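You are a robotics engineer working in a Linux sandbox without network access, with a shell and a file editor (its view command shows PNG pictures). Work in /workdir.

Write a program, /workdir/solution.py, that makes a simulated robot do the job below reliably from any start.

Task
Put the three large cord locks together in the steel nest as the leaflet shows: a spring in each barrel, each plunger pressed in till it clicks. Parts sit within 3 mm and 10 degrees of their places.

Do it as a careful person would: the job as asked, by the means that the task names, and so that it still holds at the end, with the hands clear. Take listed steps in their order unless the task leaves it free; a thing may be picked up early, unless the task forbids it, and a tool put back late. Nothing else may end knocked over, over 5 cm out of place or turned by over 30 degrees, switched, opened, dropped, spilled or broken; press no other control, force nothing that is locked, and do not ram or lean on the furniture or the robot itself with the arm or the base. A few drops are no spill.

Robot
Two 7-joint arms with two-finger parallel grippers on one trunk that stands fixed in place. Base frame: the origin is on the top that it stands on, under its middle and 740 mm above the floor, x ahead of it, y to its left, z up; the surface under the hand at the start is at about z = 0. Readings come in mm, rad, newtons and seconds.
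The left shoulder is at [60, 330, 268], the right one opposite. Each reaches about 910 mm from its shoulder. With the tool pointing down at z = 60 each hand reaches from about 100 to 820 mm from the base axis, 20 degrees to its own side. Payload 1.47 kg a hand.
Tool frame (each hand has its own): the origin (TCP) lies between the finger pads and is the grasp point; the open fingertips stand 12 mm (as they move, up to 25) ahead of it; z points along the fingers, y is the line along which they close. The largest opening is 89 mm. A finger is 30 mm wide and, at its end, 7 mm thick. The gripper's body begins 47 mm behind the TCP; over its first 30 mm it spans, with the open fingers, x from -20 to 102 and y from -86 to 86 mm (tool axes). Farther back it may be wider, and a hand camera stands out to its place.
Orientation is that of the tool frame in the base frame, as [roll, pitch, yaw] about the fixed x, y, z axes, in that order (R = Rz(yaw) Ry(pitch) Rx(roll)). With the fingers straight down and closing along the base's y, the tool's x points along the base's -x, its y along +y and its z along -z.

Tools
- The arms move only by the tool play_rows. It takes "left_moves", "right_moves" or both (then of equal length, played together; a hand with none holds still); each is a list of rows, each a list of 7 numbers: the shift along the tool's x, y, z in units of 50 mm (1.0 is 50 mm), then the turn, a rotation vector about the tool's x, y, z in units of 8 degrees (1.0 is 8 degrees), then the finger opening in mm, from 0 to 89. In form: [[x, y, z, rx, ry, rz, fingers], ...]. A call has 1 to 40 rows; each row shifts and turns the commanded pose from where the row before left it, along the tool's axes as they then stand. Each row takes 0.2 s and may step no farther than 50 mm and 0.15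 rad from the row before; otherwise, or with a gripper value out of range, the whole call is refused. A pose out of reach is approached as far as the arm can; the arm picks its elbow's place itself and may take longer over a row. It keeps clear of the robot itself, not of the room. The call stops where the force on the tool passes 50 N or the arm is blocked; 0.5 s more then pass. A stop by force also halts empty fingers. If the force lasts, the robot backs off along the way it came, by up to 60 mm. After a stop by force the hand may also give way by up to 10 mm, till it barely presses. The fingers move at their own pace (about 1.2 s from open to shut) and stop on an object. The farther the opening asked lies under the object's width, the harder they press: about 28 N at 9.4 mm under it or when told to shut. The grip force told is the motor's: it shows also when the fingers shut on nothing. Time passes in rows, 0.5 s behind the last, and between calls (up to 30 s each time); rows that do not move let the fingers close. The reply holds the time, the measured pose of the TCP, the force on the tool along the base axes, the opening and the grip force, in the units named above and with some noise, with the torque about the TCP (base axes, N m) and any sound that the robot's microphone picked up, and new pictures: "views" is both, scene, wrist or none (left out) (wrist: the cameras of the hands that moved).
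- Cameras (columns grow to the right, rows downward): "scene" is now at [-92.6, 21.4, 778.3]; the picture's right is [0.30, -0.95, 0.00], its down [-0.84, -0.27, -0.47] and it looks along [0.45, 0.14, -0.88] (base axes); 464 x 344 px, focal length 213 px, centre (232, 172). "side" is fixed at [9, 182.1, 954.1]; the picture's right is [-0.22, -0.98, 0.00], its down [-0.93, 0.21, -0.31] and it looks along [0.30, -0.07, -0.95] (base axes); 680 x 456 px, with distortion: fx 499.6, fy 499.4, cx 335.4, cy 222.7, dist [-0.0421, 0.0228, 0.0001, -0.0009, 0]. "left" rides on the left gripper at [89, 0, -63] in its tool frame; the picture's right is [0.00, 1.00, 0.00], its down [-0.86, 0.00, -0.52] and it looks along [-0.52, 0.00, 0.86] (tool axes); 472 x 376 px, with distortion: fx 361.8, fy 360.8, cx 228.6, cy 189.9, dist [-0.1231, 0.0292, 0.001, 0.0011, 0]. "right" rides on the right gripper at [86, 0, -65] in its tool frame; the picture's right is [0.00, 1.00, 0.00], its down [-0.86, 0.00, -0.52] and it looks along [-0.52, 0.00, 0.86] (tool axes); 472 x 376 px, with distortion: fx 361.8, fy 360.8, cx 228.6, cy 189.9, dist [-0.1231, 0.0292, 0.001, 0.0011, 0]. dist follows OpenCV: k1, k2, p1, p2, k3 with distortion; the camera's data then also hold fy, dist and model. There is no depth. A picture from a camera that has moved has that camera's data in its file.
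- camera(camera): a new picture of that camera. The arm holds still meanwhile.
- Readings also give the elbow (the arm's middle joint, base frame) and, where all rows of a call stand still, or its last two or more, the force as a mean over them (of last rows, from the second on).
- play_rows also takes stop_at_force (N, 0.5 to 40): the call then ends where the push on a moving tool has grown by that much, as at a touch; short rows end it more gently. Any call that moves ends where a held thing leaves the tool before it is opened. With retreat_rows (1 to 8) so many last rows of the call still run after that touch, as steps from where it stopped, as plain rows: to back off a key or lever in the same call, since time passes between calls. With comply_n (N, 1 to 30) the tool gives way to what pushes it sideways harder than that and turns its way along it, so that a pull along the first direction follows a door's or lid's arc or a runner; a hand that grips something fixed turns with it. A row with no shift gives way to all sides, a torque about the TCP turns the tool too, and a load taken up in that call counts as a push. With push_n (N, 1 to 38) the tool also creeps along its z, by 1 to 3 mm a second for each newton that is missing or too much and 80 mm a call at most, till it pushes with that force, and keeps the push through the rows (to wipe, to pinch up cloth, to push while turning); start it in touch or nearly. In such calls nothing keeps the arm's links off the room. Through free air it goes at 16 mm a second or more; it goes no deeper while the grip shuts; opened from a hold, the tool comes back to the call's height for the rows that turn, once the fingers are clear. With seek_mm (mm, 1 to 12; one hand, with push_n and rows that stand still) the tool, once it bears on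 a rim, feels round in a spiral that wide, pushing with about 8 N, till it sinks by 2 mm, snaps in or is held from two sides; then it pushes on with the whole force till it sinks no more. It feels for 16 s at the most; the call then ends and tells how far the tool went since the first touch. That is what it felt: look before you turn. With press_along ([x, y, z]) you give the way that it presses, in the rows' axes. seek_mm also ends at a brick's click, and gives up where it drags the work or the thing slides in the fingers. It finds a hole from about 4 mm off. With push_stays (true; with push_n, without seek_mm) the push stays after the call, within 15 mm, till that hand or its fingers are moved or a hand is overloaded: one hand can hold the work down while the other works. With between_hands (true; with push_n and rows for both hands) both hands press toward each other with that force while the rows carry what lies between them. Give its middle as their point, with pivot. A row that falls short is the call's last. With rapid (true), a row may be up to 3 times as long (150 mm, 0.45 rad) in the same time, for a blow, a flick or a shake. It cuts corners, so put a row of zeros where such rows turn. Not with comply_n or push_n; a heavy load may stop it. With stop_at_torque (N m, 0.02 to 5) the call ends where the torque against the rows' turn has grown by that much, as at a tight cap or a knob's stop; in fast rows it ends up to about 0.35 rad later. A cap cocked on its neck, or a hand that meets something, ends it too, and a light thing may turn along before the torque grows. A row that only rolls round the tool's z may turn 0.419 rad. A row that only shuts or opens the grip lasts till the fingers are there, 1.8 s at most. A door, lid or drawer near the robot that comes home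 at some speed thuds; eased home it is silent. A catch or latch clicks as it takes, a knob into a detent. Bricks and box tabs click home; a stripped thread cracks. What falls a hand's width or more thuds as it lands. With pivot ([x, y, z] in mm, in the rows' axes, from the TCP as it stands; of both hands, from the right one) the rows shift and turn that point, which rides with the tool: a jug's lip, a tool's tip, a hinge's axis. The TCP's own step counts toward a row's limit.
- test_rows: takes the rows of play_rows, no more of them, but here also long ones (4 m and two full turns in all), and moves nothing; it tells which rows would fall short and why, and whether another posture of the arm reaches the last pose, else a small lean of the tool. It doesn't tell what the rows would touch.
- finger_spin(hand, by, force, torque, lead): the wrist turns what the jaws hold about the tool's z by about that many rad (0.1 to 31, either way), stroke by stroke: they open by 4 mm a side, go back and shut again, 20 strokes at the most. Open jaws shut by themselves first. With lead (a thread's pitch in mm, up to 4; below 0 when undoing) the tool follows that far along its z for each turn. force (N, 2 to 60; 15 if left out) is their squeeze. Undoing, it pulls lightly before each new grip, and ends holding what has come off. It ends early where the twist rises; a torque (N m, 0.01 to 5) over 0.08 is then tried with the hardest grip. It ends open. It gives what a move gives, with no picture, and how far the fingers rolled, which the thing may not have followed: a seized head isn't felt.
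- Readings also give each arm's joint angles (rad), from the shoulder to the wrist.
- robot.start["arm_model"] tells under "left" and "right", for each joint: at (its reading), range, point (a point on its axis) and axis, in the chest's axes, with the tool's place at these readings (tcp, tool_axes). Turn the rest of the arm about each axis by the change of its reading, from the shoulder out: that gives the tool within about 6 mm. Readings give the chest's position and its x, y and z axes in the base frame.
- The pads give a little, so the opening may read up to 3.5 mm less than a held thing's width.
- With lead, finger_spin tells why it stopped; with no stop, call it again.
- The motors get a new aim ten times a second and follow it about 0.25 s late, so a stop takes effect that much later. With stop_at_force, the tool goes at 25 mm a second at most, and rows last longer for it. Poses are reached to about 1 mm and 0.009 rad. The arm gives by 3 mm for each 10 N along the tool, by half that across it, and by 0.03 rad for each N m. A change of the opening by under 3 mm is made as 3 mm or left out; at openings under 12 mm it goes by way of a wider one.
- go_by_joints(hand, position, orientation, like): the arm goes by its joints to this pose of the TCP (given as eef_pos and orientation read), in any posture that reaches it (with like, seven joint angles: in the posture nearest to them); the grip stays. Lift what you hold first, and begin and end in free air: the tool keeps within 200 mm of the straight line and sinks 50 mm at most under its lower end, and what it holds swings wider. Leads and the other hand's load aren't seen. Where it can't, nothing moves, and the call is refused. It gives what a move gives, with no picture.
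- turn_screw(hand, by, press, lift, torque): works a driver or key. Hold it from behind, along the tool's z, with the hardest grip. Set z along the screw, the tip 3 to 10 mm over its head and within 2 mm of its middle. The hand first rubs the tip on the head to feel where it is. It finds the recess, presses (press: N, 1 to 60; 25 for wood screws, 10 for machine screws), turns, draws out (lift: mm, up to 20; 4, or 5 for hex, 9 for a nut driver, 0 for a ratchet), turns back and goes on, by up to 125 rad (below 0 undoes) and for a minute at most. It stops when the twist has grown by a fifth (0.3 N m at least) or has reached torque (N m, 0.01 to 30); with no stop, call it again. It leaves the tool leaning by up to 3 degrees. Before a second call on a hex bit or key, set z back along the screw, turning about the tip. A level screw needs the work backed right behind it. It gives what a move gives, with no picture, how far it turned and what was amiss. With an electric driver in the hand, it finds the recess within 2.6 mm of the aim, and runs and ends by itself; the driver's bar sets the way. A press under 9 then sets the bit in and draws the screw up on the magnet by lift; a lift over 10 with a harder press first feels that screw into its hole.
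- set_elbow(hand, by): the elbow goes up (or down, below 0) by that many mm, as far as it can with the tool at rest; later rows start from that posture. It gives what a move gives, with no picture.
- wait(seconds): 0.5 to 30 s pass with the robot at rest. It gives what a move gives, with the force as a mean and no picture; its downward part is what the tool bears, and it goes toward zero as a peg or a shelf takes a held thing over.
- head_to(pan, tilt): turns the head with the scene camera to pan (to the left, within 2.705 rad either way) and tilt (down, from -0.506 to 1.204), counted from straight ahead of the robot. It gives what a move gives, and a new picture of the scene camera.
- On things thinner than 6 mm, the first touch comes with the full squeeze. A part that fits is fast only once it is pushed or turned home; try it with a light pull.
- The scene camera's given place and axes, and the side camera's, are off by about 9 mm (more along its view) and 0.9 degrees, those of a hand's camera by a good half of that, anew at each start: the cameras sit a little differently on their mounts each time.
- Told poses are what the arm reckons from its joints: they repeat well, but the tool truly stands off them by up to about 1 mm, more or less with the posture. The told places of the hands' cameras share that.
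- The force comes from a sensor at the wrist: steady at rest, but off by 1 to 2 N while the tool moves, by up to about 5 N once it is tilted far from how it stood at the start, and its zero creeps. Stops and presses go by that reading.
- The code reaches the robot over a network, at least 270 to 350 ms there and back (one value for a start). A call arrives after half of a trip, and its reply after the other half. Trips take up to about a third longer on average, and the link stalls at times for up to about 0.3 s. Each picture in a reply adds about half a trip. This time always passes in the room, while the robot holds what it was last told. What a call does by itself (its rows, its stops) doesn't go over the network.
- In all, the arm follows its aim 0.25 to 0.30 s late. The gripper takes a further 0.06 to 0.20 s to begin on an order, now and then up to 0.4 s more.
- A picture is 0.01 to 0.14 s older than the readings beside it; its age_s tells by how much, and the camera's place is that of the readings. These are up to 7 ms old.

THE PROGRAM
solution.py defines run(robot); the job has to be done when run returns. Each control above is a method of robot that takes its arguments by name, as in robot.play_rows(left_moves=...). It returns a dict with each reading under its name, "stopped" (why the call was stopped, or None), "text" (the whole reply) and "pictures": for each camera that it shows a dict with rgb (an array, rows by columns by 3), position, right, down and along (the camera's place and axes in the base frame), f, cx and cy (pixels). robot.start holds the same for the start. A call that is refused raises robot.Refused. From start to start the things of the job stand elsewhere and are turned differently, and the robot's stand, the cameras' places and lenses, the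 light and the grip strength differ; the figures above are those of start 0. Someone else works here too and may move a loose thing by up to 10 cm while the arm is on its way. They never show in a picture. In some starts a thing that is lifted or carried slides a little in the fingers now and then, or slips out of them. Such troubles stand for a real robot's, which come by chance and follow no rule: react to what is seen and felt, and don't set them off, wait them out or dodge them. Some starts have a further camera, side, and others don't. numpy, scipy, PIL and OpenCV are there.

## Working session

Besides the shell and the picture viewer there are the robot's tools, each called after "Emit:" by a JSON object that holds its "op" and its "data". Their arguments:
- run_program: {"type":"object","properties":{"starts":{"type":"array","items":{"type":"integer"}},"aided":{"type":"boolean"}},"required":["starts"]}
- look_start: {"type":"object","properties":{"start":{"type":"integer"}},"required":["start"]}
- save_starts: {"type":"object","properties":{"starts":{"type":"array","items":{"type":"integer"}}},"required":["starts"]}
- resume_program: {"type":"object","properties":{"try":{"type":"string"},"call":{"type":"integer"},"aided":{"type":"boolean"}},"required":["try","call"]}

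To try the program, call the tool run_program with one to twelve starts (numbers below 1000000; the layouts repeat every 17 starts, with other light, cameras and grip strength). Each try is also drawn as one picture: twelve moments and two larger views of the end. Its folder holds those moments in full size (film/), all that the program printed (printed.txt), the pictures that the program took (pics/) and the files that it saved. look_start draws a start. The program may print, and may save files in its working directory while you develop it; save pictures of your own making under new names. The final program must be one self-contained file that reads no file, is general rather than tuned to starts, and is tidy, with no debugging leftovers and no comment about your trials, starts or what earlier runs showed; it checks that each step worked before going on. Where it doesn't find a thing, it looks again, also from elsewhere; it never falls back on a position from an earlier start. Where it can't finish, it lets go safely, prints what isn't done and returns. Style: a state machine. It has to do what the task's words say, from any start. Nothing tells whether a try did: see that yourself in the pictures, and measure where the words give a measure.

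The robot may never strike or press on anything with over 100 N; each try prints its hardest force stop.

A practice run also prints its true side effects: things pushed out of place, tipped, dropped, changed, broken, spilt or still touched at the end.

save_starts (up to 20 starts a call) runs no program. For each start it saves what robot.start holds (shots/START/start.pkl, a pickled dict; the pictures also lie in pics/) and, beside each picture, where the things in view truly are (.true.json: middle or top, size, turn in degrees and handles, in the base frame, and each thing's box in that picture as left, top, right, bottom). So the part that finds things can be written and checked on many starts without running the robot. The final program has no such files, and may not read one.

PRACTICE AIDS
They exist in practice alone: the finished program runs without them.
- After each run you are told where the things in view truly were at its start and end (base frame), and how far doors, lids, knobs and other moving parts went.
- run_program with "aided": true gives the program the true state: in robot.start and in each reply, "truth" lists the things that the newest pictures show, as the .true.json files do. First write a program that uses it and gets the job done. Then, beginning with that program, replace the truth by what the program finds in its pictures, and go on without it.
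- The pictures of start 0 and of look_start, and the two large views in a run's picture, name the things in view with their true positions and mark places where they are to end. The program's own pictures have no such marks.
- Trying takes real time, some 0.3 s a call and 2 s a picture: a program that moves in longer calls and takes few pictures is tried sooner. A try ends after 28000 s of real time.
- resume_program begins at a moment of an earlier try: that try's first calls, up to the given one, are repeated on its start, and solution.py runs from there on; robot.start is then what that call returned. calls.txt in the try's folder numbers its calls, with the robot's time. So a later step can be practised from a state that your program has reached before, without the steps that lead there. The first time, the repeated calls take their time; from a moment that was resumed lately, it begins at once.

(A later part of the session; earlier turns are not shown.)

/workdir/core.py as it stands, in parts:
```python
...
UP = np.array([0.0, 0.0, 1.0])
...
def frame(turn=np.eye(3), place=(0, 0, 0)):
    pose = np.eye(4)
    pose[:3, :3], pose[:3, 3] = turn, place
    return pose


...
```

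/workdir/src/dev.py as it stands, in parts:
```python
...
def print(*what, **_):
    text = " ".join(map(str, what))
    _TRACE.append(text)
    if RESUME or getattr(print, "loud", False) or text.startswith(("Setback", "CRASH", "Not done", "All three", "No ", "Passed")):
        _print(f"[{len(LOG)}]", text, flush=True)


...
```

View /workdir/runs/060_start412/film.png

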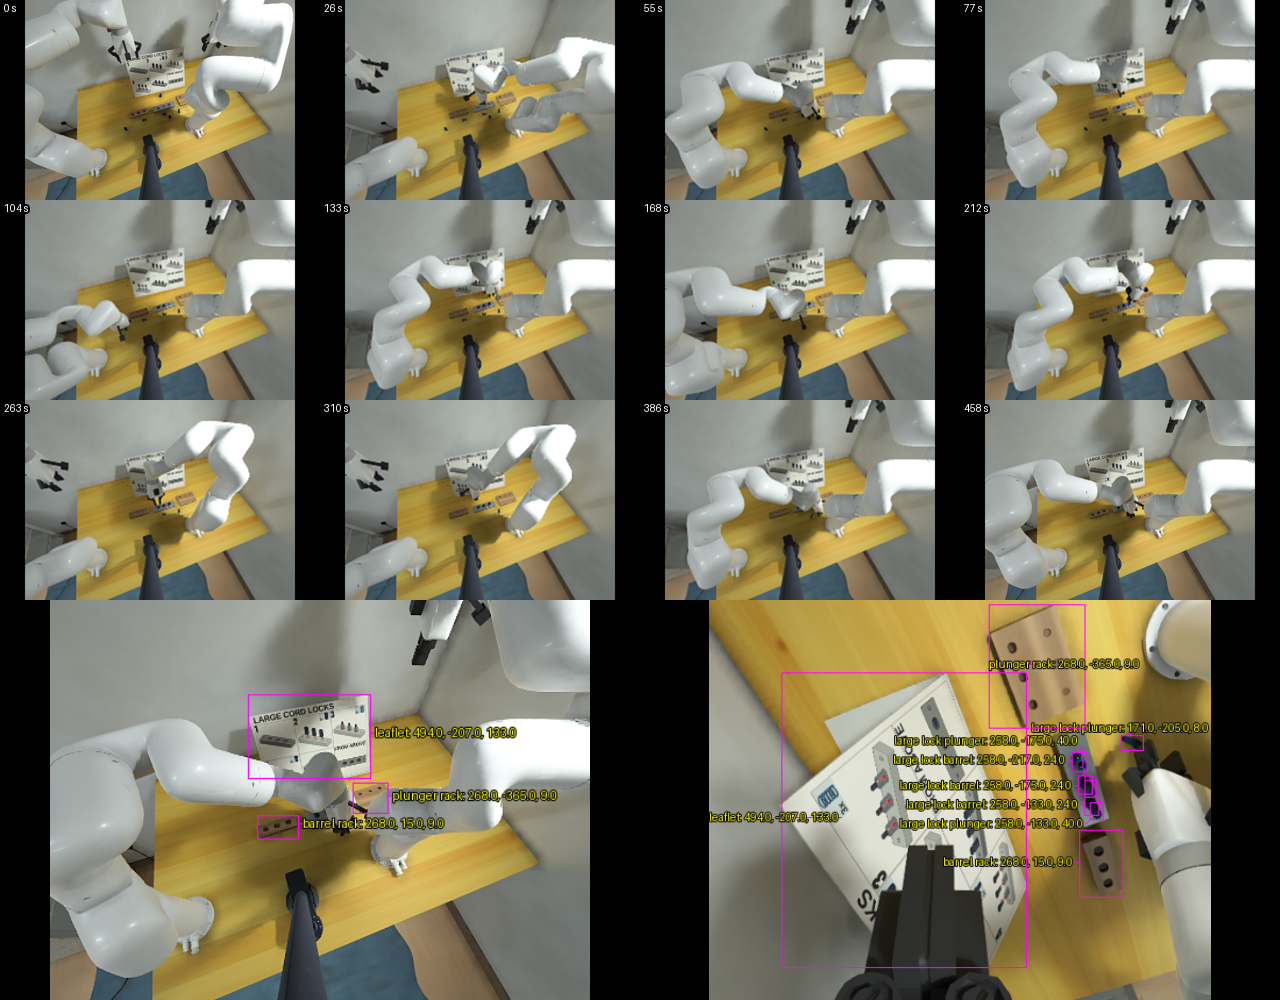

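```bash
cd /workdir && cat src/60_hand.py
```

```text
# ---------------------------------------------------------------- moving a hand

PALM_MARGIN, TRAVEL_MARGIN = 4.0, 10.0
LINK_MARGINS = np.array([14, 14, 14, 14, 11, 7])    # the arm picks its elbow's place itself, which moves the wrist less
LEAST_ELBOW_RISE = 25.0                # with a lower elbow the arm may end a swing in a posture of its own choice
ARM_MARGIN = np.array([0, 0, 0, 8])    # added to the other arm's spheres
TRAVEL_FLOOR = Box(np.eye(4), centred(4000), centred(4000), (-500, 38), 0)
BALL = 1.1 * unit(np.array([p for p in itertools.product((-1, 0, 1), repeat=3) if any(p)], float))


def tool_spheres(opening, load=None):
    """Spheres round the gripper, and round the part that it holds, in the tool frame."""
    spheres = [PALM_SPHERES + [0, 0, 0, PALM_MARGIN], finger_spheres(round(opening, 1))]
    if load:
        along = np.outer([0.2, 0.5, 0.8], UP) * load.shape.height
        spheres.append(np.c_[apply(load.in_tool, along), np.full(3, load.shape.length / 2 + 1)])
    return np.vstack(spheres)


def raised(pose, height):
    return shift(z=height) @ pose


@dataclass
class Load:
    shape: Shape
    in_tool: np.ndarray
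    width: float


class Hand:
    """One arm with its gripper and camera. `readings` is shared by both hands and always holds the newest."""

    def __init__(self, robot, side, readings):
        self.robot, self.side, self.readings = robot, side, readings
        self.arm = Arm(robot.start, side)
        self.aim, self.grip, self.load = self.pose, FULL_OPENING, None
        self.mount = inv(self.pose) @ View(robot.start["pictures"][side]).told
        self.correction = np.eye(4)
        self.other = self.rest_posture = None
        self.idle_force, self.clicks = np.zeros(3), 0
        self.balked = np.zeros((0, 7))    # postures that the arm was stopped at or could not get to
        self.foot = Box(shift(*self.arm.shoulder[:2]), (0, 0), (0, 0), (0, 215), 70)

    @property
    def pose(self):
        turn = Rotation.from_euler("xyz", self.readings[self.side + "_orientation"]).as_matrix()
        return frame(turn, self.readings[self.side + "_eef_pos"])

    @property
    def q(self):
        return np.array(self.readings[self.side + "_joint angles"])

    @property
    def opening(self):
        return float(np.clip(self.readings[self.side + "_gripper_width"], 0, FULL_OPENING))

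    @property
    def force(self):
        return np.array(self.readings[self.side + "_force"])

    @property
    def spheres(self):
        return tool_spheres(self.opening, self.load)

    def body(self, q):
        """Spheres round the whole arm in a posture, in the base frame."""
        fingers = [(0, y * (self.opening / 2 + 12), z, 30) for y in (-1, 1) for z in (0, -45)]
        return np.column_stack(self.arm.spheres(q, np.vstack([PALM_SPHERES, fingers])))

    # ---- commands

    def call(self, control, **arguments):
        try:
            reply = getattr(self.robot, control)(**arguments)
        except self.robot.Refused as refusal:
            raise Setback(f"{control} was refused: {refusal}") from refusal
        self.readings.update(reply)
        self.clicks += any(word in str(reply.get("heard")) for word in ("snap", "click"))
        return reply

    def glide(self, goal, step=35.0, **options):
        """Move the tool along a straight line, `step` mm a row; gives the reply."""
        start = self.aim
        distance, angle = gap_between(start, goal)
        count = max(1, math.ceil(max(distance / step, angle / 0.12)))
        poses = [between(start, goal, k / count) for k in range(count + 1)]
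        moves = [inv(a) @ b for a, b in zip(poses, poses[1:])]
        rows = [np.r_[move[:3, 3] / 50, to_rotvec(move[:3, :3]) / rad(8), self.grip].tolist() for move in moves]
        for first in range(0, count, 40):
            reply = self.call("play_rows", **{self.side + "_moves": rows[first:first + 40]}, **options)
            self.aim = poses[min(first + 40, count)]
            if reply["stopped"]:
                share = (self.pose - start)[:3, 3] @ (goal - start)[:3, 3] / max(distance, 1e-3) ** 2
                self.aim = between(start, goal, np.clip(share, 0, 1))
                if gap_between(self.pose, self.aim)[0] > 3:
                    self.aim = self.pose
                break
        return reply

    def move(self, goal, step=35.0):
        """A glide through free air, which has to arrive."""
        reply = self.glide(goal, step)
        self.check_arrival(goal, reply["stopped"])

    def feel(self, goal, force, step):
        """Glide until the tool meets something; tells whether it did."""
        stopped = self.glide(goal, step, stop_at_force=force)["stopped"]
        if not stopped and self.load:
            self.check_load()
        return bool(stopped)

    def ease_down(self, goal, beyond):
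        """Lower the load to a pose or `beyond` it, following a chamfer that it meets; gives how far short it ends."""
        short = math.inf
        for _ in range(5):
            blocked = self.feel(raised(goal, -beyond), 3, 1.2)
            self.check_load()
            before, short = short, self.pose[2, 3] - goal[2, 3]
            print("insert", blocked, (self.pose - goal)[:3, 3], self.force)  # DEBUG
            if not blocked or not 1.2 < short < before - 0.3:
                break
            stop = self.aim
            self.glide(raised(stop, -3))
            aside = shift(*np.clip(0.4 * (self.force - self.idle_force)[:2], -1, 1))
            print("   leaned", (self.pose - goal)[:3, 3], self.force - self.idle_force)  # DEBUG
            goal = aside @ goal
            self.glide(aside @ raised(stop, self.pose[2, 3] - stop[2, 3] + 0.5))
        return short

    def lean(self, depth, spot):
        """Bear down by so much more, steering against the arm's sideways give; gives the reply."""
        aside = 0.5 * (spot - self.pose[:2, 3]) + 0.12 * (self.force - self.idle_force)[:2]
        return self.glide(shift(*np.clip(aside, -1, 1), -depth) @ self.aim)

    def check_arrival(self, goal, stopped):
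        distance, angle = gap_between(self.pose, goal)
        if stopped or distance > 4 or angle > 0.05:
            self.call("wait", seconds=0.5)
            self.aim = self.pose
            self.check_load()
            raise Setback(f"the {self.side} hand did not arrive: {stopped or 'it fell short'}")

    def has_lost_load(self):
        return self.load is not None and self.opening < self.load.width - 4.5

    def check_load(self):
        if self.has_lost_load():
            raise Setback(f"the {self.load.shape.name} has slipped out")

    def set_fingers(self, opening):
        if opening != self.grip:
            self.grip = float(opening)
            self.glide(self.aim)

    def swing(self, q):
        """Go to a posture by the joints; tells whether the robot agreed to."""
        goal = self.arm.pose(q)
        try:
            reply = self.call("go_by_joints", hand=self.side, position=goal[:3, 3].tolist(), like=q.tolist(),
                              orientation=Rotation.from_matrix(goal[:3, :3]).as_euler("xyz").tolist())
        except Setback:
            return False
        if reply["stopped"] and not self.has_lost_load():
            self.balked = np.vstack([self.balked, self.q, q])
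        self.aim = goal
        self.check_arrival(goal, reply["stopped"])
        if norm(self.body(self.q) - self.body(q)).max() > 70:
            self.balked = np.vstack([self.balked, q])
            raise Setback(f"the {self.side} arm has taken another posture than the one asked for")
        return True

    def look(self):
        view = View(self.call("camera", camera=self.side)["pictures"][self.side], self)
        arms = np.vstack([self.other.body(self.other.q), self.body(self.q)[:13]])
        view.robot_solids = [s[:3] + s[3] * BALL for s in arms] + [box.corners for box in TRUNK]
        view.robot_solids += [solid + [*hand.arm.shoulder[:2], 0] for hand in (self, self.other) for solid in ARM_FOOT]
        if self.load:
            view.load_solids = self.load.shape.at(view.tool @ self.load.in_tool)
        return view

    # ---- planning

    def obstacles_now(self, boxes):
        return Obstacles([*boxes, self.other.foot], self.other.body(self.other.q) + ARM_MARGIN)

    def obstacles(self, boxes):
        """What is in this arm's way once the other one has gone to rest."""
        return Obstacles([*boxes, self.other.foot], self.other.body(self.other.rest_posture) + ARM_MARGIN)

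    def room_to_balked(self, q):
        """A made-up gap that keeps plans away from the postures where the arm has balked."""
        return 100 * (np.abs(q[..., None, :] - self.balked).max(-1).min(-1, initial=9) - 0.2)

    def link_room(self, q, obstacles):
        """The room that postures leave round the arm's links, and between the arm's two ends."""
        centres, radii = self.arm.spheres(q, np.vstack([PALM_SPHERES, (0, 0, -10, 45)]))
        wrist, palm = 13, len(LINK_SPHERES)

        def gap(outer, inner):
            apart = norm(centres[..., outer, None, :] - centres[..., None, inner, :])
            return (apart - radii[outer, None] - radii[inner]).min((-1, -2))

        room = obstacles.room(centres[..., 2:palm, :], radii[2:palm] + LINK_MARGINS[self.arm.sphere_link[2:]])
        to_foot = Obstacles([self.foot]).room(centres[..., wrist:, :], radii[wrist:])
        to_forearm, to_shoulder = gap(np.s_[palm:], np.s_[:15]) - 8, gap(np.s_[wrist:palm], np.s_[:5]) - 24
        rise = self.arm.elbow_rise(q) - LEAST_ELBOW_RISE
        return np.min([room, to_foot, to_forearm, to_shoulder, rise, self.room_to_balked(q)], 0)

    def gripper_room(self, q, obstacles):
        """The room that postures leave round the gripper and its load."""
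        centres, radii = self.arm.spheres(q, self.spheres)
        return obstacles.room(centres[:, len(LINK_SPHERES):], radii[len(LINK_SPHERES):])

    def posture_for(self, poses, obstacles):
        """The best posture at the first pose from which the arm can glide through the others, and its cost."""
        q, swivel = self.arm.postures(poses[0])
        cost = self.arm.awkwardness(q, swivel) + 0.15 * np.abs(q - self.q).max(1, initial=0)
        order = np.argsort(cost)[:120]
        q, cost = q[order], cost[order]
        room = self.link_room(q, obstacles) if len(q) else cost
        cost = np.where(room > 0, cost + 0.02 * np.maximum(25 - room, 0), np.inf)
        for _ in range(3):
            if not np.isfinite(cost).any():
                break
            best = cost.argmin()
            if self.can_glide(q[best], poses[1:], obstacles):
                return q[best], cost[best]
            cost[np.abs(q - q[best]).max(1) < 0.25] = np.inf
        return None, np.inf

    def can_glide(self, q, poses, obstacles):
        for pose in poses:
            path = self.arm.follow(q, pose)
            if path is None or abs(path[-1, 6]) > 2.85 or path[:, 5].min() < 0.1:
                return False
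            if self.link_room(path, obstacles).min() < 0:
                return False
            q = path[-1]
        return True

    def can_swing(self, a, b, obstacles, for_tool):
        """Whether the straight line between two postures is free; ends that lie near things may be left and met."""
        span = np.abs(b - a).max()
        share = np.linspace(0, 1, 3 + int(span / 0.04))
        path = a + share[:, None] * (b - a)
        for room, margin in ((self.gripper_room(path, for_tool), TRAVEL_MARGIN), (self.link_room(path, obstacles), 0)):
            ease = np.minimum(room[0] + 25 * span * share, room[-1] + 25 * span * (1 - share))
            if (room < np.minimum(margin, ease - 2)).any():
                return False
        return True

    def swing_in_parts(self, goal, depth=0):
        """Swing along the straight line in joints, in pieces so short that the tool's way bends little.

        A piece that the robot refuses is halved as well, and glided once it is short.
        """
        start = self.q
        places = self.arm.links(start + np.linspace(0, 1, 11)[:, None] * (goal - start))[1][:, 6]
        bend = norm(places - np.linspace(places[0], places[-1], 11)).max()
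        sag = min(places[0, 2], places[-1, 2]) - places[:, 2].min()
        if bend < 110 and sag < 25 and self.swing(goal):
            return
        if depth < 5 and np.abs(goal - start).max() > 0.4:
            self.swing_in_parts((start + goal) / 2, depth + 1)
            self.swing_in_parts(goal, depth + 1)
        else:
            self.move(self.arm.pose(goal))

    def route(self, goal, boxes):
        """The postures to swing to on a free way to a goal, or None."""
        start = self.q
        if np.abs(goal - start).max() < 0.02:
            return []
        obstacles, for_tool = self.obstacles_now(boxes), self.obstacles_now([*boxes, TRAVEL_FLOOR])
        chance, middle = np.random.default_rng(0), (start + goal) / 2
        back = np.eye(7)[1] * -self.arm.sign[1]
        routes = [[], *([middle + lift * back] for lift in (0.12, 0.25, 0.45)),
                  *([start + lift * back, goal + lift * back] for lift in (0.15, 0.3, 0.5, 0.7))]
        for spread in np.linspace(0.1, 0.8, 150):
            stray = chance.normal(0, spread, 7) * [1, 0.5, 0.6, 0.7, 0.6, 0.7, 0.5] + 0.5 * spread * back
            routes += [[middle + stray], [start + stray, goal + stray]]
        for route in routes:
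            if route:
                postures = np.array(route)
                room = np.r_[self.gripper_room(postures, for_tool) - TRAVEL_MARGIN, self.link_room(postures, obstacles)]
                if room.min() < 0 or self.arm.room_to_limits(postures).min() < 0.15:
                    continue
            stops = [start, *route, goal]
            if all(self.can_swing(a, b, obstacles, for_tool) for a, b in zip(stops, stops[1:])):
                return stops[1:]
        return None

    def travel(self, goal, boxes):
        """Go to a posture; if there is no way there, though the arm is free to move, later plans shun it."""
        stops = self.route(goal, boxes)
        if stops is None:
            if self.route(self.rest_posture, boxes) is not None:
                self.balked = np.vstack([self.balked, goal])
            raise Setback(f"no free way for the {self.side} arm")
        for stop in stops:
            self.swing_in_parts(stop)

    def viewing_pose(self, point, distance, yaw, tilt):
        """The tool's pose with the camera aimed at a point, `tilt` away from straight down."""
        axis = self.mount[:3, 2]
        turn = tool_turn(yaw, math.atan2(-axis[0], axis[2]) - tilt)
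        return frame(turn, point - turn @ (self.mount[:3, 3] + distance * axis))


def tool_room(pose, spheres, obstacles):
    return obstacles.room(apply(pose, spheres[:, :3]), spheres[:, 3])
```

```bash
cd /workdir && cat src/80_job.py
```

```text
# ---------------------------------------------------------------- the job

PATIENCE = 16          # setbacks and detours allowed between two finished steps
MOST_STATES = 600
MOST_PRESS = 43.0      # N
MOST_PRESSES = 3       # on one plunger
# Where to try, along and across the nest, when a part lands on a rim.
PROBES = ((0, 0), (0, 1.8), (0, -1.8), (1.8, 0), (-1.8, 0), (0, 3.4), (0, -3.4))


class Job:
    """The state machine: each state is a method that returns the next one, or None when there is no more to do."""

    def __init__(self, robot):
        self.robot, readings = robot, dict(robot.start)
        self.hands = left, right = [Hand(robot, side, readings) for side in SIDES]
        left.other, right.other = right, left
        self.bench = self.planner = self.plan = self.release = self.pocket = None
        self.fingertip = self.offset = None      # the finger that works in a pocket; where the spring stands in it
        self.active, self.surveyed = right, False
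        self.wanted, self.lost = BARREL, None    # the kind of part needed next; where one went missing
        self.presses, self.clicked, self.clicks_before = [0, 0, 0], set(), 0
        self.troubles = self.refusals = 0
        self.looked = []

    def run(self):
        state = self.locate
        for _ in range(MOST_STATES):
            state = self.enter(state)
            if not state or self.troubles > PATIENCE:
                break
        for state in (self.put_away, self.let_down, self.withdraw):
            self.enter(state)
        self.report()

    def enter(self, state):
        try:
            return state()
        except (Setback, ValueError, cv2.error) as trouble:
            print(f"Setback in {state.__name__}: {trouble}")
            self.count_trouble()
            return self.recover

    # ---- helpers

    def count_trouble(self):
        self.troubles += 1
        if self.planner:
            self.planner.doubt = 0.6 * (self.troubles - 1)

    def step_done(self):
        self.troubles = self.planner.doubt = 0
        self.looked = []

    def count_clicks(self):
        return sum(hand.clicks for hand in self.hands)

    def change_of_hands(self, hand, _grasp=None):
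        """The cost of going on with the other hand."""
        return 0.7 * (hand is not self.active)

    def park(self, hand):
        if hand.room_to_balked(hand.rest_posture) < 0 or hand.route(hand.rest_posture, self.bench.boxes()) is None:
            hand.rest_posture = self.choose_rest_posture(hand)
        if np.abs(hand.q - hand.rest_posture).max() > 0.15:
            hand.travel(hand.rest_posture, self.bench.boxes())

    def bring(self, hand, q):
        """Take a hand to a posture, with the other one out of the way."""
        if q is None:
            raise Setback(f"the {hand.side} hand cannot reach its place")
        self.park(hand.other)
        self.active = hand
        hand.travel(q, self.bench.boxes())

    def look_at(self, point, distance, tilts, hands=None, yaw_cost=lambda yaw: 0.0, opening=FULL_OPENING):
        """Take a picture of a point with whichever hand and heading suit best, at the first tilt that is in reach."""
        worlds = {hand: hand.obstacles(self.bench.boxes()) for hand in hands or self.hands}
        for tilt in np.radians(tilts):
            options = []
            for hand, yaw in itertools.product(worlds, np.radians(np.arange(0, 360, 30))):
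                pose = hand.viewing_pose(point, distance, yaw_of(self.bench.nest) + yaw, tilt)
                if tool_room(pose, tool_spheres(max(hand.opening, opening)), worlds[hand]) > TRAVEL_MARGIN:
                    q, cost = hand.posture_for([pose], worlds[hand])
                    options.append((cost + yaw_cost(yaw) + self.change_of_hands(hand) + self.planner.whim(), hand, q))
            cost, hand, q = min(options, key=lambda option: option[0], default=(np.inf, None, None))
            if np.isfinite(cost):
                self.bring(hand, q)
                hand.set_fingers(opening)
                return hand.look()
        raise Setback(f"no hand can look at ({point[0]:.0f}, {point[1]:.0f})")

    def hover_at(self, poses, height, opening):
        """Bring the handiest hand over whichever of the poses suits best; gives the hand and that pose."""
        options = []
        for hand, pose in itertools.product(self.hands, poses):
            obstacles, spheres, above = hand.obstacles(self.bench.boxes()), tool_spheres(opening), raised(pose, height)
            if min(tool_room(pose, spheres[:len(PALM_SPHERES)], obstacles), tool_room(above, spheres, obstacles)) > 5:
                q, cost = hand.posture_for([above, raised(pose, -10)], obstacles)
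                options.append((cost + 2 * self.change_of_hands(hand) + self.planner.whim(), hand, pose, q))
        cost, hand, pose, q = min(options, key=lambda option: option[0], default=(np.inf, None, None, None))
        if not np.isfinite(cost):
            raise Setback("no hand can reach over the nest")
        self.bring(hand, q)
        hand.set_fingers(opening)
        return hand, pose

    def choose_rest_posture(self, hand):
        """A posture that the arm can get to, away from the nest and on its own side."""
        boxes, options = self.bench.boxes(), []
        obstacles = Obstacles([*boxes, hand.other.foot])
        for radius, heading, height, turn in itertools.product(
                (240, 330), np.radians(np.arange(-100, 101, 20)), (350, 480), (-1.5, 1.5)):
            place = hand.arm.shoulder * [1, 1, 0] + [radius * math.cos(heading), radius * math.sin(heading), height]
            pose = frame(tool_turn(heading + turn), place)
            cost = (0.015 * max(560 - norm(place - self.bench.nest[:3, 3]), 0) + 0.5 * abs(heading)
                    + 0.01 * max(330 - place[1] * np.sign(hand.arm.shoulder[1]), 0))
            if tool_room(pose, tool_spheres(FULL_OPENING), obstacles) > 20:
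                q, more = hand.posture_for([pose], obstacles)
                if q is not None:
                    options.append((cost + more, q))
        best = sorted(options, key=lambda option: option[0])[:10]
        return next((q for _, q in best if hand.route(q, boxes) is not None), hand.q)

    def head_view(self, picture):
        view = View(picture)
        view.robot_solids = [s[:3] + s[3] * BALL for hand in self.hands for s in hand.body(hand.q)]
        view.robot_solids += [box.corners for box in TRUNK[:2]]
        return view

    # ---- getting to know the bench

    def locate(self):
        """Find the nest and the table's edges roughly, from the head; on a second try from three headings."""
        if self.troubles:
            views = [self.head_view(self.active.call("head_to", pan=pan, tilt=1.0)["pictures"]["scene"])
                     for pan in (-0.6, 0.6, 0.0)]
        else:
            views = [self.head_view(self.robot.start["pictures"]["scene"])]
        found = [nest for score, nest in find_nest(views, shift(350), 600, 4) if score > 0.2]
        if not found:
            raise Setback("the head does not see the nest")
        nest = found[self.troubles // 2 % len(found)]
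        self.bench = Bench(nest, table_extent(views, nest))
        self.planner = Planner(self.bench, self.hands)
        for hand in self.hands:
            if hand.pose[2, 3] < 340:
                hand.move(raised(hand.aim, 350 - hand.pose[2, 3]))
        for hand in self.hands:
            hand.rest_posture = self.choose_rest_posture(hand)
        return self.survey

    def survey(self):
        """Look down on the bench with the hands' cameras, and align those cameras."""
        bench = self.bench
        views = [self.look_at(apply(bench.nest, (x, 15, 0)), 420, (0, 15), yaw_cost=lambda yaw: 4 * abs(math.cos(yaw)))
                 for x in (-240, 0, 240)]
        score, bench.nest = find_nest(views[1:2], bench.nest, 140, 1.5)[0]
        bench.leaflet = find_leaflet(views, bench.nest)
        if score < 0.6 or bench.leaflet is None:
            raise Setback("the nest or the leaflet does not show")
        close = []
        for hand in (self.active, self.active.other):
            middle = bench.pocket(1, NEST_TOP)[:3, 3]
            first = self.look_at(middle, 220, (5, 15), [hand], lambda yaw: 2 * abs(math.cos(yaw)))
            heading = yaw_of(first.tool) - yaw_of(bench.nest) + np.pi
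            second = self.look_at(middle, 190, (31, 20), [hand], lambda yaw: 2 * abs(math.cos(yaw - heading)), 24)
            bench.nest = calibrate(hand, [first, second], bench.nest)
            close += [first, second]
        bench.leaflet = fit_leaflet(views, bench.leaflet, (15, 5, 0.04))
        for view in views + close:
            bench.scan(view)
        bench.crowded = {pocket for pocket in range(3) for view in close[::2]
                         if find_ring(view, bench, pocket)[0] > RING_SEEN}
        self.surveyed = True
        self.step_done()
        return self.choose

    def places_to_look(self):
        """Points, with the distance to look from, where the wanted part may be; the likeliest come first."""
        bench = self.bench
        alike = [part for part in bench.loose if (part.shape is SPRING) == (self.wanted is SPRING)]
        alike.sort(key=lambda part: (part.shape is not self.wanted, part.lying, -part.seen_from))
        yield from ((part.middle, INSPECTION) for part in alike)
        puzzles = sorted(bench.puzzles, key=lambda place: norm(place - bench.nest[:3, 3]))
        yield from ((place, INSPECTION) for place in puzzles[:6])
        for distance, across, along in ((400, (-150, 150, -450, 450), (-150, 60, -300)),
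                                        (210, (-100, 100, -290, 290), (0, 130, -130))):
            spots = apply(bench.nest, corners(across, along, [0]))
            yield from ((spot, distance) for spot in spots[np.argsort(norm(spots - bench.nest[:3, 3]))] if spot[0] > 60)

    def has_looked(self, point, distance):
        return any(norm(point - other) < 0.2 * distance and before == distance for other, before in self.looked)

    def search(self):
        """Look at one more place for the wanted part."""
        for point, distance in self.places_to_look():
            if not self.has_looked(point, distance):
                self.looked.append((point, distance))
                try:
                    self.bench.scan(self.look_at(point, distance, (0, 20, 40)))
                except Setback as trouble:
                    print(f"Passed over in search: {trouble}")
                return self.choose
        print(f"No {self.wanted.name} that can be taken was found.")
        return None

    # ---- choosing the next step

    def choose(self):
        """Find the next step in the leaflet's order."""
        for self.wanted, self.pocket in itertools.product(LEAFLET_ORDER, range(3)):
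            if self.wanted not in self.bench.stacks[self.pocket]:
                return self.clear_nest if self.wanted is BARREL else self.pick
            if self.wanted is PLUNGER and self.pocket not in self.clicked and self.presses[self.pocket] < MOST_PRESSES:
                return self.press
        return None

    def clear_nest(self):
        """Before a barrel goes in, move to the table what lies on the nest or stands in a pocket."""
        for part in self.bench.on_nest():
            self.plan = self.planner.staged(part, self.pocket, self.change_of_hands)
            if self.plan:
                return self.approach
        return self.size_up_pocket if self.bench.crowded else self.pick

    def pick(self):
        """Choose which of the wanted parts to take, and how."""
        bench = self.bench
        parts = sorted((part for part in bench.loose if part.shape is self.wanted),
                       key=lambda part: norm(part.middle - bench.nest[:3, 3]) + 100 * self.planner.whim())
        self.plan = self.planner.plan(parts, self.pocket, self.change_of_hands)
        return self.approach if self.plan else self.sweep

    def sweep(self):
        """Push a wanted part that the fingers cannot get round to a freer place."""
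        bench = self.bench
        for part in bench.loose:
            stroke = part.shape is self.wanted and self.has_looked(part.middle, INSPECTION) and self.planner.sweep(part)
            if stroke:
                hand, q, opening, poses = stroke
                self.bring(hand, q)
                hand.set_fingers(opening)
                bench.loose.remove(part)
                self.lost, self.looked = part.middle, []
                self.count_trouble()
                if not hand.feel(poses[0], 4, 3):
                    hand.feel(poses[-1], 6, 2)
                    hand.move(between(hand.aim, poses[0], 0.05))
                hand.move(hover(hand.aim, HOVER_OVER_NEST), 10)
                return self.look_round
        return self.search

    # ---- a spring that stands in a pocket cannot be pinched, so one finger tips it out

    def size_up_pocket(self):
        """See whether and where a spring stands in a pocket."""
        bench, pocket = self.bench, min(self.bench.crowded)
        mouth = bench.pocket(pocket, NEST_TOP)
        poses = [corner_pose(mouth @ shift(-24), yaw_of(mouth) + turn, 48) for turn in np.radians([90, -90])]
        hand, pose = self.hover_at(poses, 44 if bench.fitted() else 22, 48)
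        view = hand.look()
        bench.scan(view)
        seen, offset = find_ring(view, bench, pocket)
        print("ring", hand.side, round(seen, 3), offset)  # DEBUG
        if seen < RING_SEEN:
            bench.crowded.remove(pocket)
            if self.fingertip:
                self.fingertip = None
                self.step_done()
                if not bench.on_nest():
                    bench.scan(self.look_at(mouth[:3, 3], 220, (0, 20)))
            return self.choose
        # The spring goes over the nearer end; the other finger hangs in the next pocket or past the nest's end.
        way = 1 if offset[0] > 0 else -1
        opening = POCKET_PITCH - 2.5 if 0 <= pocket + way < 3 else POCKET_PITCH + 6
        mouth = bench.pocket(pocket, NEST_TOP) @ planar(0, 0, np.pi * (way < 0))
        self.fingertip, self.offset = Fingertip(hand, mouth, yaw_of(pose) + np.pi, opening), way * offset
        others = Obstacles([box for box in bench.boxes() if not box.spans(mouth[:3, 3])])
        for place, _, _ in tipping_path(FINGER_DEPTH):
            if tool_room(self.fingertip.pose_at(*place), tool_spheres(opening), others) < 0:
                raise Setback(f"there is no room to tip the spring out of pocket {pocket + 1}")
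        self.count_trouble()
        return self.reach_in

    def reach_in(self):
        """Lower the fingertip behind the spring and push that against the pocket's end wall."""
        tip, (along, across, _) = self.fingertip, self.offset
        hand, entry, depth = tip.hand, min(along - 5, -0.5), FINGER_DEPTH - abs(across)
        hand.set_fingers(tip.opening)
        hand.move(tip.pose_at(entry, across, 4))
        hand.call("wait", seconds=0.5)
< truncated lines 293-301 >
...self.centre_spring

    def centre_spring(self):
        """Roll the spring along the end wall to its middle."""
        tip, across = self.fingertip, self.offset[1]
        depth = FINGER_DEPTH - abs(across)
        for side in np.linspace(across, -across, 2 + int(abs(across)))[1:]:
            tip.push(np.array([POCKET_END - SPRING.width, side, -depth]), AHEAD, 3)
        tip.hand.glide(tip.pose_at(0.5, -across, -depth), 1)
        tip.hand.move(hover(tip.hand.aim, NEST_TOP + 22), 5)
        return self.size_up_pocket

    def tip_out(self):
        """Drag the spring up the wall and lay it on the nest, following it where it rolls aside."""
        tip, side = self.fingertip, self.offset[1]
        for count, (place, way, tilt) in enumerate(tipping_path(FINGER_DEPTH - abs(side))):
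            pressed = tip.push(place + [0, side, 0], way, 4.0 if tilt < 90 else 3.3)
            print("flip", round(tilt), place, tip.place_of(tip.hand.pose) - place, tip.force)  # DEBUG
            if pressed < 0.7 and count > 2:
                break
            if tilt > 80:
                side -= np.clip(1.5 * tip.force[1] / max(pressed, 2.5), -0.5, 0.5)
        tip.hand.glide(raised(tip.hand.aim, 6), 0.8)
        tip.hand.move(hover(tip.hand.aim, NEST_TOP + 22), 5)
        return self.size_up_pocket

    # ---- moving the parts

    def approach(self):
        """Hover over the part and look at it from close by."""
        plan, bench = self.plan, self.bench
        hand, grasp = plan.hand, plan.grasp
        obstacles = hand.obstacles(bench.boxes(without=plan.part))
        q, _ = self.planner.descent(hand, grasp.entry, hover_over(plan.part, grasp), grasp.opening, obstacles)
        self.bring(hand, q)
        hand.set_fingers(grasp.opening)
        bench.scan(hand.look())
        if plan.part in bench.loose:
            view = self.look_at(plan.part.middle, 170, (10, 25, 40), [hand])
            bench.loose.remove(plan.part)
            bench.scan(view)
        part = bench.part_like(plan.part)
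        if not part:
            self.lost = plan.part.middle
            raise Setback(f"the {plan.part} is not seen there any more")

        def bias(_, other):
            return 4 * gap_between(other.pose, grasp.pose)[1]

        if plan.target.resting:
            self.plan = self.planner.best(part, lambda _: [plan.target], [hand], part, bias)
        else:
            self.plan = self.planner.direct(part, self.pocket, [hand], part, bias)
        if not self.plan or self.plan.cost > plan.cost + 3:
            self.count_trouble()
            return self.choose
        return self.take

    def take(self):
        """Come down on the part, pinch it and lift it."""
        plan, bench = self.plan, self.bench
        hand, part, grasp = plan.hand, plan.part, plan.grasp
        above = hover_over(part, grasp)
        obstacles = hand.obstacles_now(bench.boxes(without=part))
        distance, angle = gap_between(hand.aim, above)
        if distance > 20 or angle > 0.35 or not hand.can_glide(hand.q, [above, grasp.entry], obstacles):
            self.bring(hand, self.planner.descent(hand, grasp.entry, above, grasp.opening, obstacles)[0])
        hand.set_fingers(grasp.opening)
        hand.move(above)
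        self.lost = part.middle
        if hand.feel(raised(grasp.entry, 2.5 if part.lying else 0), 4, 3):
            raise Setback(f"the fingers met something on their way down to the {part}")
        lift, resting = 0.0, part.pose
        if part.lying:
            if hand.feel(raised(grasp.entry, -3), 2.5, 0.8):
                lift = hand.aim[2, 3] + 0.9 - grasp.entry[2, 3]
                resting = raised(part.pose, fingertip_level(hand.pose, hand.opening) - part.spot[2, 3])
            hand.move(raised(grasp.entry, lift))
        if gap_between(grasp.entry, grasp.pose)[0] > 0:
            hand.move(raised(grasp.pose, lift), 1.5)
        hand.set_fingers(0)
        print("grip", hand.opening, round(lift, 1), (inv(grasp.pose) @ hand.pose)[:3, 3], hand.force)  # DEBUG
        if not grasp.width - 3.5 < hand.opening < grasp.width + 1.5:
            raise Setback(f"the fingers did not close on the {part}")
        hand.load = Load(part.shape, centre_in_jaws(inv(hand.pose) @ resting, part.shape), grasp.width)
        bench.loose.remove(part)
        self.refusals, self.clicks_before = 0, self.count_clicks()
        hand.move(carrying_hover(hand.aim, hand.load, part.spot[2, 3] + HOVER_OVER_TABLE), 15)
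        return self.carry

    def carry(self):
        """Take the part over its target and check how it sits in the fingers."""
        plan, bench = self.plan, self.bench
        hand = plan.hand
        release, q, _ = self.planner.landing(hand, hand.load, plan.target, hand.obstacles(bench.boxes()))
        if q is None:
            self.refusals += 2
            raise Setback(f"the {hand.load.shape.name} cannot be brought to its place")
        self.bring(hand, q)
        view, before = hand.look(), bench.nest
        hand.check_load()
        if plan.target.resting:
            bench.scan(view)
            if any(norm((part.middle - release[:3, 3])[:2]) < 45 for part in bench.loose):
                self.refusals += 2
                raise Setback("the place on the table is taken")
            self.release = release
            return self.set_down
        if hand.load.shape is not SPRING:
            hand.load.in_tool = measure_load(view, hand.load, bench.dark_solids())
        measure_nest(view, bench)
        print("nest", (inv(before) @ bench.nest)[:3, 3])  # DEBUG
        moved = bench.nest @ inv(before)
        plan.target.poses, self.release = [moved @ pose for pose in plan.target.poses], moved @ release
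        return self.insert

    def let_go(self, hand, level):
        hand.set_fingers(hand.load.width + OPEN_TO_LEAVE)
        hand.load = self.lost = None
        hand.move(raised(hand.aim, 14), 7)
        hand.move(hover(hand.aim, level))

    def set_down(self):
        """Lower the part till it meets the table, and let go."""
        hand = self.plan.hand
        goal = self.release @ inv(hand.load.in_tool)
        hand.move(raised(goal, 12), 15)
        hand.feel(raised(goal, -4), 2.5, 1.0)
        print("set down at", (hand.pose - goal)[:3, 3])  # DEBUG
        hand.check_load()
        self.let_go(hand, HOVER_OVER_TABLE)
        self.bench.loose.append(replace(self.plan.target.resting))
        self.count_trouble()
        return self.choose

    def insert(self):
        """Lower the part into its pocket or barrel; where it lands on the rim, try beside that."""
        bench, hand = self.bench, self.plan.hand
        shape = hand.load.shape
        goal = self.release @ inv(hand.load.in_tool)
        foot = apply(inv(bench.nest) @ self.release, np.vstack(shape.solids))[:, 2].min()
        depth = (NEST_TOP if shape is BARREL else MOUTH) - foot
        hand.move(raised(goal, depth + 8), 15)
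        hand.idle_force = hand.force
        for probe in PROBES:
            aim = shift(*bench.nest[:3, :2] @ probe) @ goal
            if any(probe):
                hand.move(raised(hand.aim, max(goal[2, 3] + depth - hand.aim[2, 3], 0) + 3), 4)
                hand.move(frame(aim[:3, :3], [*aim[:2, 3], hand.aim[2, 3]]))
            if hand.ease_down(aim, 2 if foot < POCKET_FLOOR + 1 else 0) < max(0.45 * depth - 1, 1.2):
                return self.leave_in_place
        self.refusals += 1
        if shape is BARREL:
            bench.crowded.add(self.pocket)
        raise Setback(f"the {shape.name} does not go in")

    def leave_in_place(self):
        """Let go of the part in the nest."""
        bench, hand = self.bench, self.plan.hand
        shape = hand.load.shape
        bench.crowded.discard(self.pocket)
        bench.stacks[self.pocket][shape] = shift((self.pocket - 1) * POCKET_PITCH, 0, SEATS[shape])
        self.let_go(hand, HOVER_OVER_NEST)
        return {BARREL: self.check_barrel, SPRING: self.check_spring, PLUNGER: self.press}[shape]

    def check_barrel(self):
        """See that the barrel sits in its pocket; where the picture leaves a doubt, feel for its top."""
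        bench, view = self.bench, self.active.look()
        bench.scan(view)
        if not shows_seated(view, bench, self.pocket):
            pose, top = self.touch_top(MOUTH)
            if top is None or abs(top + self.bear_down(pose, 7.0) - MOUTH) > 1.8:
                bench.stacks[self.pocket].clear()
                self.lost = bench.pocket(self.pocket)[:3, 3]
                raise Setback(f"the barrel does not sit in pocket {self.pocket + 1}")
        self.step_done()
        return self.choose

    def check_spring(self):
        """Look down into the barrel for the spring; if it does not show, look once more from another heading."""
        bench, headings = self.bench, []

        def novelty(yaw):
            return sum(3 * abs(math.cos(yaw - before)) for before in headings)

        for _ in range(2):
            view = self.look_at(bench.pocket(self.pocket, MOUTH)[:3, 3], 165, (0, 6), yaw_cost=novelty, opening=60)
            headings.append(yaw_of(view.tool) - yaw_of(bench.nest))
            bench.scan(view)
            print("bore", round(coil_in_bore(view, bench, self.pocket), 2))  # DEBUG
            if coil_in_bore(view, bench, self.pocket) > COIL_SEEN:
                self.step_done()
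                return self.choose
        del bench.stacks[self.pocket][SPRING]
        self.lost = bench.pocket(self.pocket)[:3, 3]
        raise Setback(f"there is no spring in barrel {self.pocket + 1}")

    # ---- pressing

    def touch_top(self, level):
        """Feel with shut fingers for a top expected at a level; gives the tool's pose for that and the level found."""
        bench = self.bench
        top = bench.pocket(self.pocket, level + FINGER_ROUNDING)[:3, 3]
        yaws = yaw_of(bench.nest) + np.radians([0, 90, 180, 270])
        hand, pose = self.hover_at([pinch_pose(top, yaw, 0, 0, 0) for yaw in yaws], 32, 0)
        before = bench.nest
        measure_nest(hand.look(), bench)
        pose = bench.nest @ inv(before) @ pose
        hand.move(raised(pose, 15))
        hand.idle_force = hand.force
        touched = hand.feel(raised(pose, -8), 2.5, 1.2)
        print("touched", touched, round(level + hand.pose[2, 3] - pose[2, 3], 1))  # DEBUG
        return pose, level + hand.pose[2, 3] - pose[2, 3] if touched else None

    def bear_down(self, pose, most):
        """Press on what the fingertips touch till it clicks or takes `most` newtons; gives how far its top moved."""
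        hand = self.active
        first, clicks = hand.pose[2, 3], hand.clicks
        for _ in range(16):
            missing = most - (hand.force - hand.idle_force)[2]
            if hand.clicks > clicks or missing < 0 or hand.lean(min(3.5, 0.8 + missing / 3.3), pose[:2, 3])["stopped"]:
                break
            print("   lean", (hand.pose - pose)[:3, 3], hand.force - hand.idle_force)  # DEBUG
        last = hand.pose[2, 3]
        hand.glide(raised(pose, last - pose[2, 3] + 3), 4)
        hand.move(raised(pose, 32))
        return last - first

    def press(self):
        """Press the plunger till it clicks. Its height tells that it is there, with a spring under it."""
        level, name = SEATS[PLUNGER] + PLUNGER.height, f"the plunger in pocket {self.pocket + 1}"
        pose, top = self.touch_top(level)
        if top is None:
            del self.bench.stacks[self.pocket][PLUNGER]
            self.lost = self.bench.pocket(self.pocket)[:3, 3]
            raise Setback(f"{name} is missing")
        self.presses[self.pocket] += 1
        if top < level - 3:
            raise Setback(f"{name} sits too low to have a spring under it")
        self.bear_down(pose, MOST_PRESS)
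        if self.count_clicks() == self.clicks_before:
            raise Setback(f"{name} did not click")
        self.clicked.add(self.pocket)
        self.step_done()
        return self.choose

    # ---- troubles and endings

    def recover(self):
        """Get the hand clear, and go on with what it holds or look for what was lost."""
        if not self.surveyed:
            return self.locate
        hand = self.active
        if hand.has_lost_load():
            place = apply(hand.pose @ hand.load.in_tool, UP * hand.load.shape.height / 2) * [1, 1, 0]
            if not self.plan.target.resting and norm(place - self.bench.pocket(self.pocket, 0)[:3, 3]) < 6:
                return self.leave_in_place
            hand.load, self.lost = None, place
        if not hand.load and hand.grip == 0 and hand.opening > 1:
            hand.set_fingers(min(hand.opening + OPEN_TO_LEAVE, FULL_OPENING))
        if not hand.load:
            hand.move(hover(hand.aim, HOVER_OVER_NEST), 10)
            return self.look_round
        hand.move(carrying_hover(hand.aim, hand.load, HOVER_OVER_NEST), 10)
        if self.refusals >= 2:
            self.plan.target, self.refusals = self.planner.put_aside(hand) or self.plan.target, 0
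        return self.carry

    def look_round(self):
        """Look where a part went missing."""
        if self.lost is not None:
            place, self.lost = self.lost, None
            self.bench.scan(self.look_at(place, 330, (0, 20, 40)))
        return self.choose

    def put_away(self):
        """Set a part that is still held down on a free place."""
        hand = self.active
        target = hand.load and not hand.has_lost_load() and self.planner.put_aside(hand)
        if target:
            self.plan.target = target
            self.carry()
            self.set_down()

    def let_down(self):
        """Failing that, lower it where it is."""
        hand = self.active
        if hand.load:
            hand.feel(raised(hand.aim, 10 - hand.pose[2, 3]), 2.5, 3)
            self.let_go(hand, HOVER_OVER_NEST)

    def withdraw(self):
        """Take the hands away."""
        if self.surveyed:
            self.active.move(hover(self.active.aim, HOVER_OVER_NEST), 10)
            for hand in (self.active, self.active.other):
                self.park(hand)

    def report(self):
        for pocket in sorted({0, 1, 2} - self.clicked):
            stack = self.bench.stacks[pocket] if self.bench else {}
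            missing = [f"no {shape.name}" for shape in LEAFLET_ORDER if shape not in stack]
            print(f"Not done: cord lock {pocket + 1} has {', '.join(missing) or 'not clicked'}.")
        if len(self.clicked) == 3:
            print("All three cord locks are together.")


def centre_in_jaws(in_tool, shape):
    """A pinched part's pose in the tool frame, once the pads have centred it and squared it to themselves."""
    turn, middle = in_tool[:3, :3], apply(in_tool, UP * shape.height / 2)
    if abs(turn[1, 2]) < 0.5:
        turn = from_rotvec(np.cross(unit([0, 1, 0] - turn[:, 2] * turn[1, 2]), [0, 1, 0])) @ turn
    return frame(turn, middle * [1, 0, 1] - turn[:, 2] * shape.height / 2)


def run(robot):
    Job(robot).run()
```

```bash
cd /workdir && cat src/dev.py; cat build.sh; grep -n "def hover" -A14 src/70_plan.py; ./build.sh src/dev.py
```

```text
# ================= development only
import pickle, time, os, traceback, io
_run = run
LOG, SNAPS = [], {}
RESUME = None    # (run folder, call)
HOOK = None      # an experiment to run in place of the resumed state


class Recorder:
    def __init__(self, robot):
        self._robot, self.start, self.Refused = robot, robot.start, robot.Refused

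    def __getattr__(self, name):
        def call(**arguments):
            try:
                reply = getattr(self._robot, name)(**arguments)
            except self.Refused as refusal:
                LOG.append((name, arguments, str(refusal)))
                raise
            LOG.append((name, arguments, reply))
            if reply.get("stopped") and "changed by as much" not in reply["stopped"]:
                print(f"   [call {len(LOG)} stopped: {reply['stopped']}]")
            if reply.get("heard"):
                print(f"   [call {len(LOG)} heard: {reply['heard']}]")
            return reply
        return call


class _Saver(pickle.Pickler):
    def persistent_id(self, obj):
        if isinstance(obj, Recorder):
            return "@robot"
        if isinstance(obj, Shape):
            return obj.name.upper()
        if isinstance(obj, type) and globals().get(obj.__name__) is obj and obj.__module__ == Job.__module__:
            return obj.__name__
        if isinstance(obj, np.ndarray) and obj.ndim == 3 and obj.shape[0] > 100:
            return "@none"


def _load(data, robot):
    loader = pickle.Unpickler(io.BytesIO(data))
    loader.persistent_load = lambda key: {"@robot": robot, "@none": None}[key] if key[0] == "@" else globals()[key]
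    return loader.load()


def _trace(name):
    inner = getattr(Job, name)

    def state(self):
        plan = self.plan
        buffer = io.BytesIO()
        _Saver(buffer).dump(self)
        SNAPS.setdefault(len(LOG), (name, buffer.getvalue()))
        what = (f" {plan.hand.side} {plan.part} cost {plan.cost:.1f}/{plan.grasp.cost:.1f} tilt {np.degrees(np.arccos(-plan.grasp.pose[2, 2])):.0f}"
                f"{' STAGED' * bool(plan.target.resting)} pocket {self.pocket}") if name == "approach" else ""
        if name != "choose":
            print(f"== {name} call {len(LOG)} t={self.hands[0].readings['time_s']:.0f}{what}", flush=True)
        following = inner(self)
        if name == "survey":
            print("   loose:", "; ".join(map(str, self.bench.loose)), "puzzles", np.round(self.bench.puzzles).tolist())
        return following
    state.__name__ = name
    setattr(Job, name, state)


for _name in ("locate survey choose approach take carry set_down insert check_barrel check_spring press search recover look_round "
              "leave_in_place sweep size_up_pocket reach_in centre_spring tip_out put_away withdraw").split():
    if hasattr(Job, _name):
        _trace(_name)


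_print = print
_TRACE = []


def print(*what, **_):
    text = " ".join(map(str, what))
    _TRACE.append(text)
    if RESUME or getattr(print, "loud", False) or text.startswith(("Setback", "CRASH", "Not done", "All three", "No ", "Passed")):
        _print(f"[{len(LOG)}]", text, flush=True)


def run(robot):
    print.loud = getattr(robot, "replay", False) is True
    np.set_printoptions(precision=2, suppress=True, linewidth=160)
    recorder, start = Recorder(robot), robot.start
    try:
        if RESUME:
            folder = "/workdir/runs/" + RESUME[0]
            start, old = pickle.load(open(folder + "/log.pkl", "rb"))
            LOG.extend(old[:RESUME[1]])
            name, data = pickle.load(open(folder + "/snaps.pkl", "rb"))[RESUME[1]]
            job = _load(data, recorder)
            if HOOK:
                name = HOOK(job)
            if name:
                job.locate = getattr(job, name)
                job.run()
        else:
            _run(recorder)
    except Exception:
        print("CRASH", traceback.format_exc())
    finally:
        if getattr(robot, "replay", False) is not True:
            pickle.dump((start, LOG), open("log.pkl", "wb"))
            open("trace.txt", "w").write("\n".join(_TRACE) + "\n")
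            pickle.dump(SNAPS, open("snaps.pkl", "wb"))


Box.light = True
#!/bin/bash
# build.sh: the clean solution.py (+ core.py); build.sh src/dev.py [...]: a development build with the DEBUG lines
cd /workdir; cat src/[0-9][0-9]_*.py > core.py
if [ $# -eq 0 ]; then grep -v '# DEBUG$' core.py > solution.py; else cat core.py "$@" > solution.py; fi
163:def hover(pose, level):
164-    """The tool's pose straight above, with the fingertips at a level."""
165-    return raised(pose, max(level - fingertip_level(pose, 15), 15))
166-
167-
168-def carrying_hover(pose, load, level):
169-    lowest = apply(pose @ load.in_tool, np.vstack(load.shape.solids))[:, 2].min()
170-    return hover(raised(pose, max(level - lowest - 15, 0)), level)
171-
172-
173:def hover_over(part, grasp):
174-    return hover(grasp.entry, part.spot[2, 3] + HOVER_OVER_TABLE)
175-
176-
177-def no_bias(_hand, _grasp):
178-    return 0.0
179-
180-
181-class Planner:
182-    """Finds hands, grasps and places that are within reach and clear of everything."""
183-
184-    def __init__(self, bench, hands):
185-        self.bench, self.hands = bench, hands
186-        self.chance, self.doubt = np.random.default_rng(1), 0.0
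187-
```

Emit:
{"op": "run_program", "data": {"starts": [412]}}

```text
start 412: the program ran to its end; ended at 471 s after 249 calls; force stops 0; side effects: none; picture: runs/061_start412/film.png
truly, at the start (base frame, mm): large lock barrel middle [356.0, -184.0, 18.0], turned -87.0 degrees; large lock barrel middle [181.0, 124.0, 18.0], turned -179.0 degrees; large lock barrel middle [163.0, -186.0, 18.0], turned -164.0 degrees; large lock spring middle [308.0, -251.0, 7.0], turned -126.0 degrees; large lock plunger middle [208.0, -10.0, 6.0], turned -180.0 degrees; large lock plunger middle [201.0, -160.0, 6.0], turned 171.0 degrees; large lock plunger middle [191.0, -271.0, 6.0], turned -113.0 degrees; leaflet middle [494.0, -207.0, 133.0], turned -94.0 degrees; barrel rack middle [268.0, 15.0, 9.0], turned -90.0 degrees; plunger rack middle [268.0, -365.0, 9.0], turned -90.0 degrees
truly, at the end (base frame, mm): large lock barrel middle [258.0, -175.0, 24.0], turned -90.0 degrees; large lock barrel middle [258.0, -217.0, 24.0], turned -90.0 degrees; large lock barrel middle [258.0, -133.0, 24.0], turned -89.0 degrees; large lock plunger middle [258.0, -133.0, 40.0], turned -88.0 degrees; large lock plunger middle [258.0, -175.0, 40.0], turned -89.0 degrees; large lock plunger middle [258.0, -217.0, 40.0], turned -87.0 degrees
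[249] All three cord locks are together.
```

```bash
cd /workdir && cat > diag412.py <<'E'

def run(robot):
    np.set_printoptions(precision=3, suppress=True, linewidth=160)
    s = robot.start
    print([k for k in s])
    print(s["text"])
    def pose(r):
        return frame(Rotation.from_euler("xyz", r["left_orientation"]).as_matrix(), r["left_eef_pos"])
    P = pose(s)
    up = P[:3, :3].T @ UP
    rows = [[*(up * 10 / 50), 0, 0, 0, s["left_gripper_width"]] for _ in range(6)]
    print("TEST", robot.test_rows(left_moves=rows)["text"])
    r = robot.play_rows(left_moves=rows)
    print(r["text"])
    print("TEST", robot.test_rows(left_moves=rows)["text"])
    r = robot.play_rows(left_moves=rows)
    print(r["text"])
E
cat core.py diag412.py > solution.py
```

```text
(no output)
```

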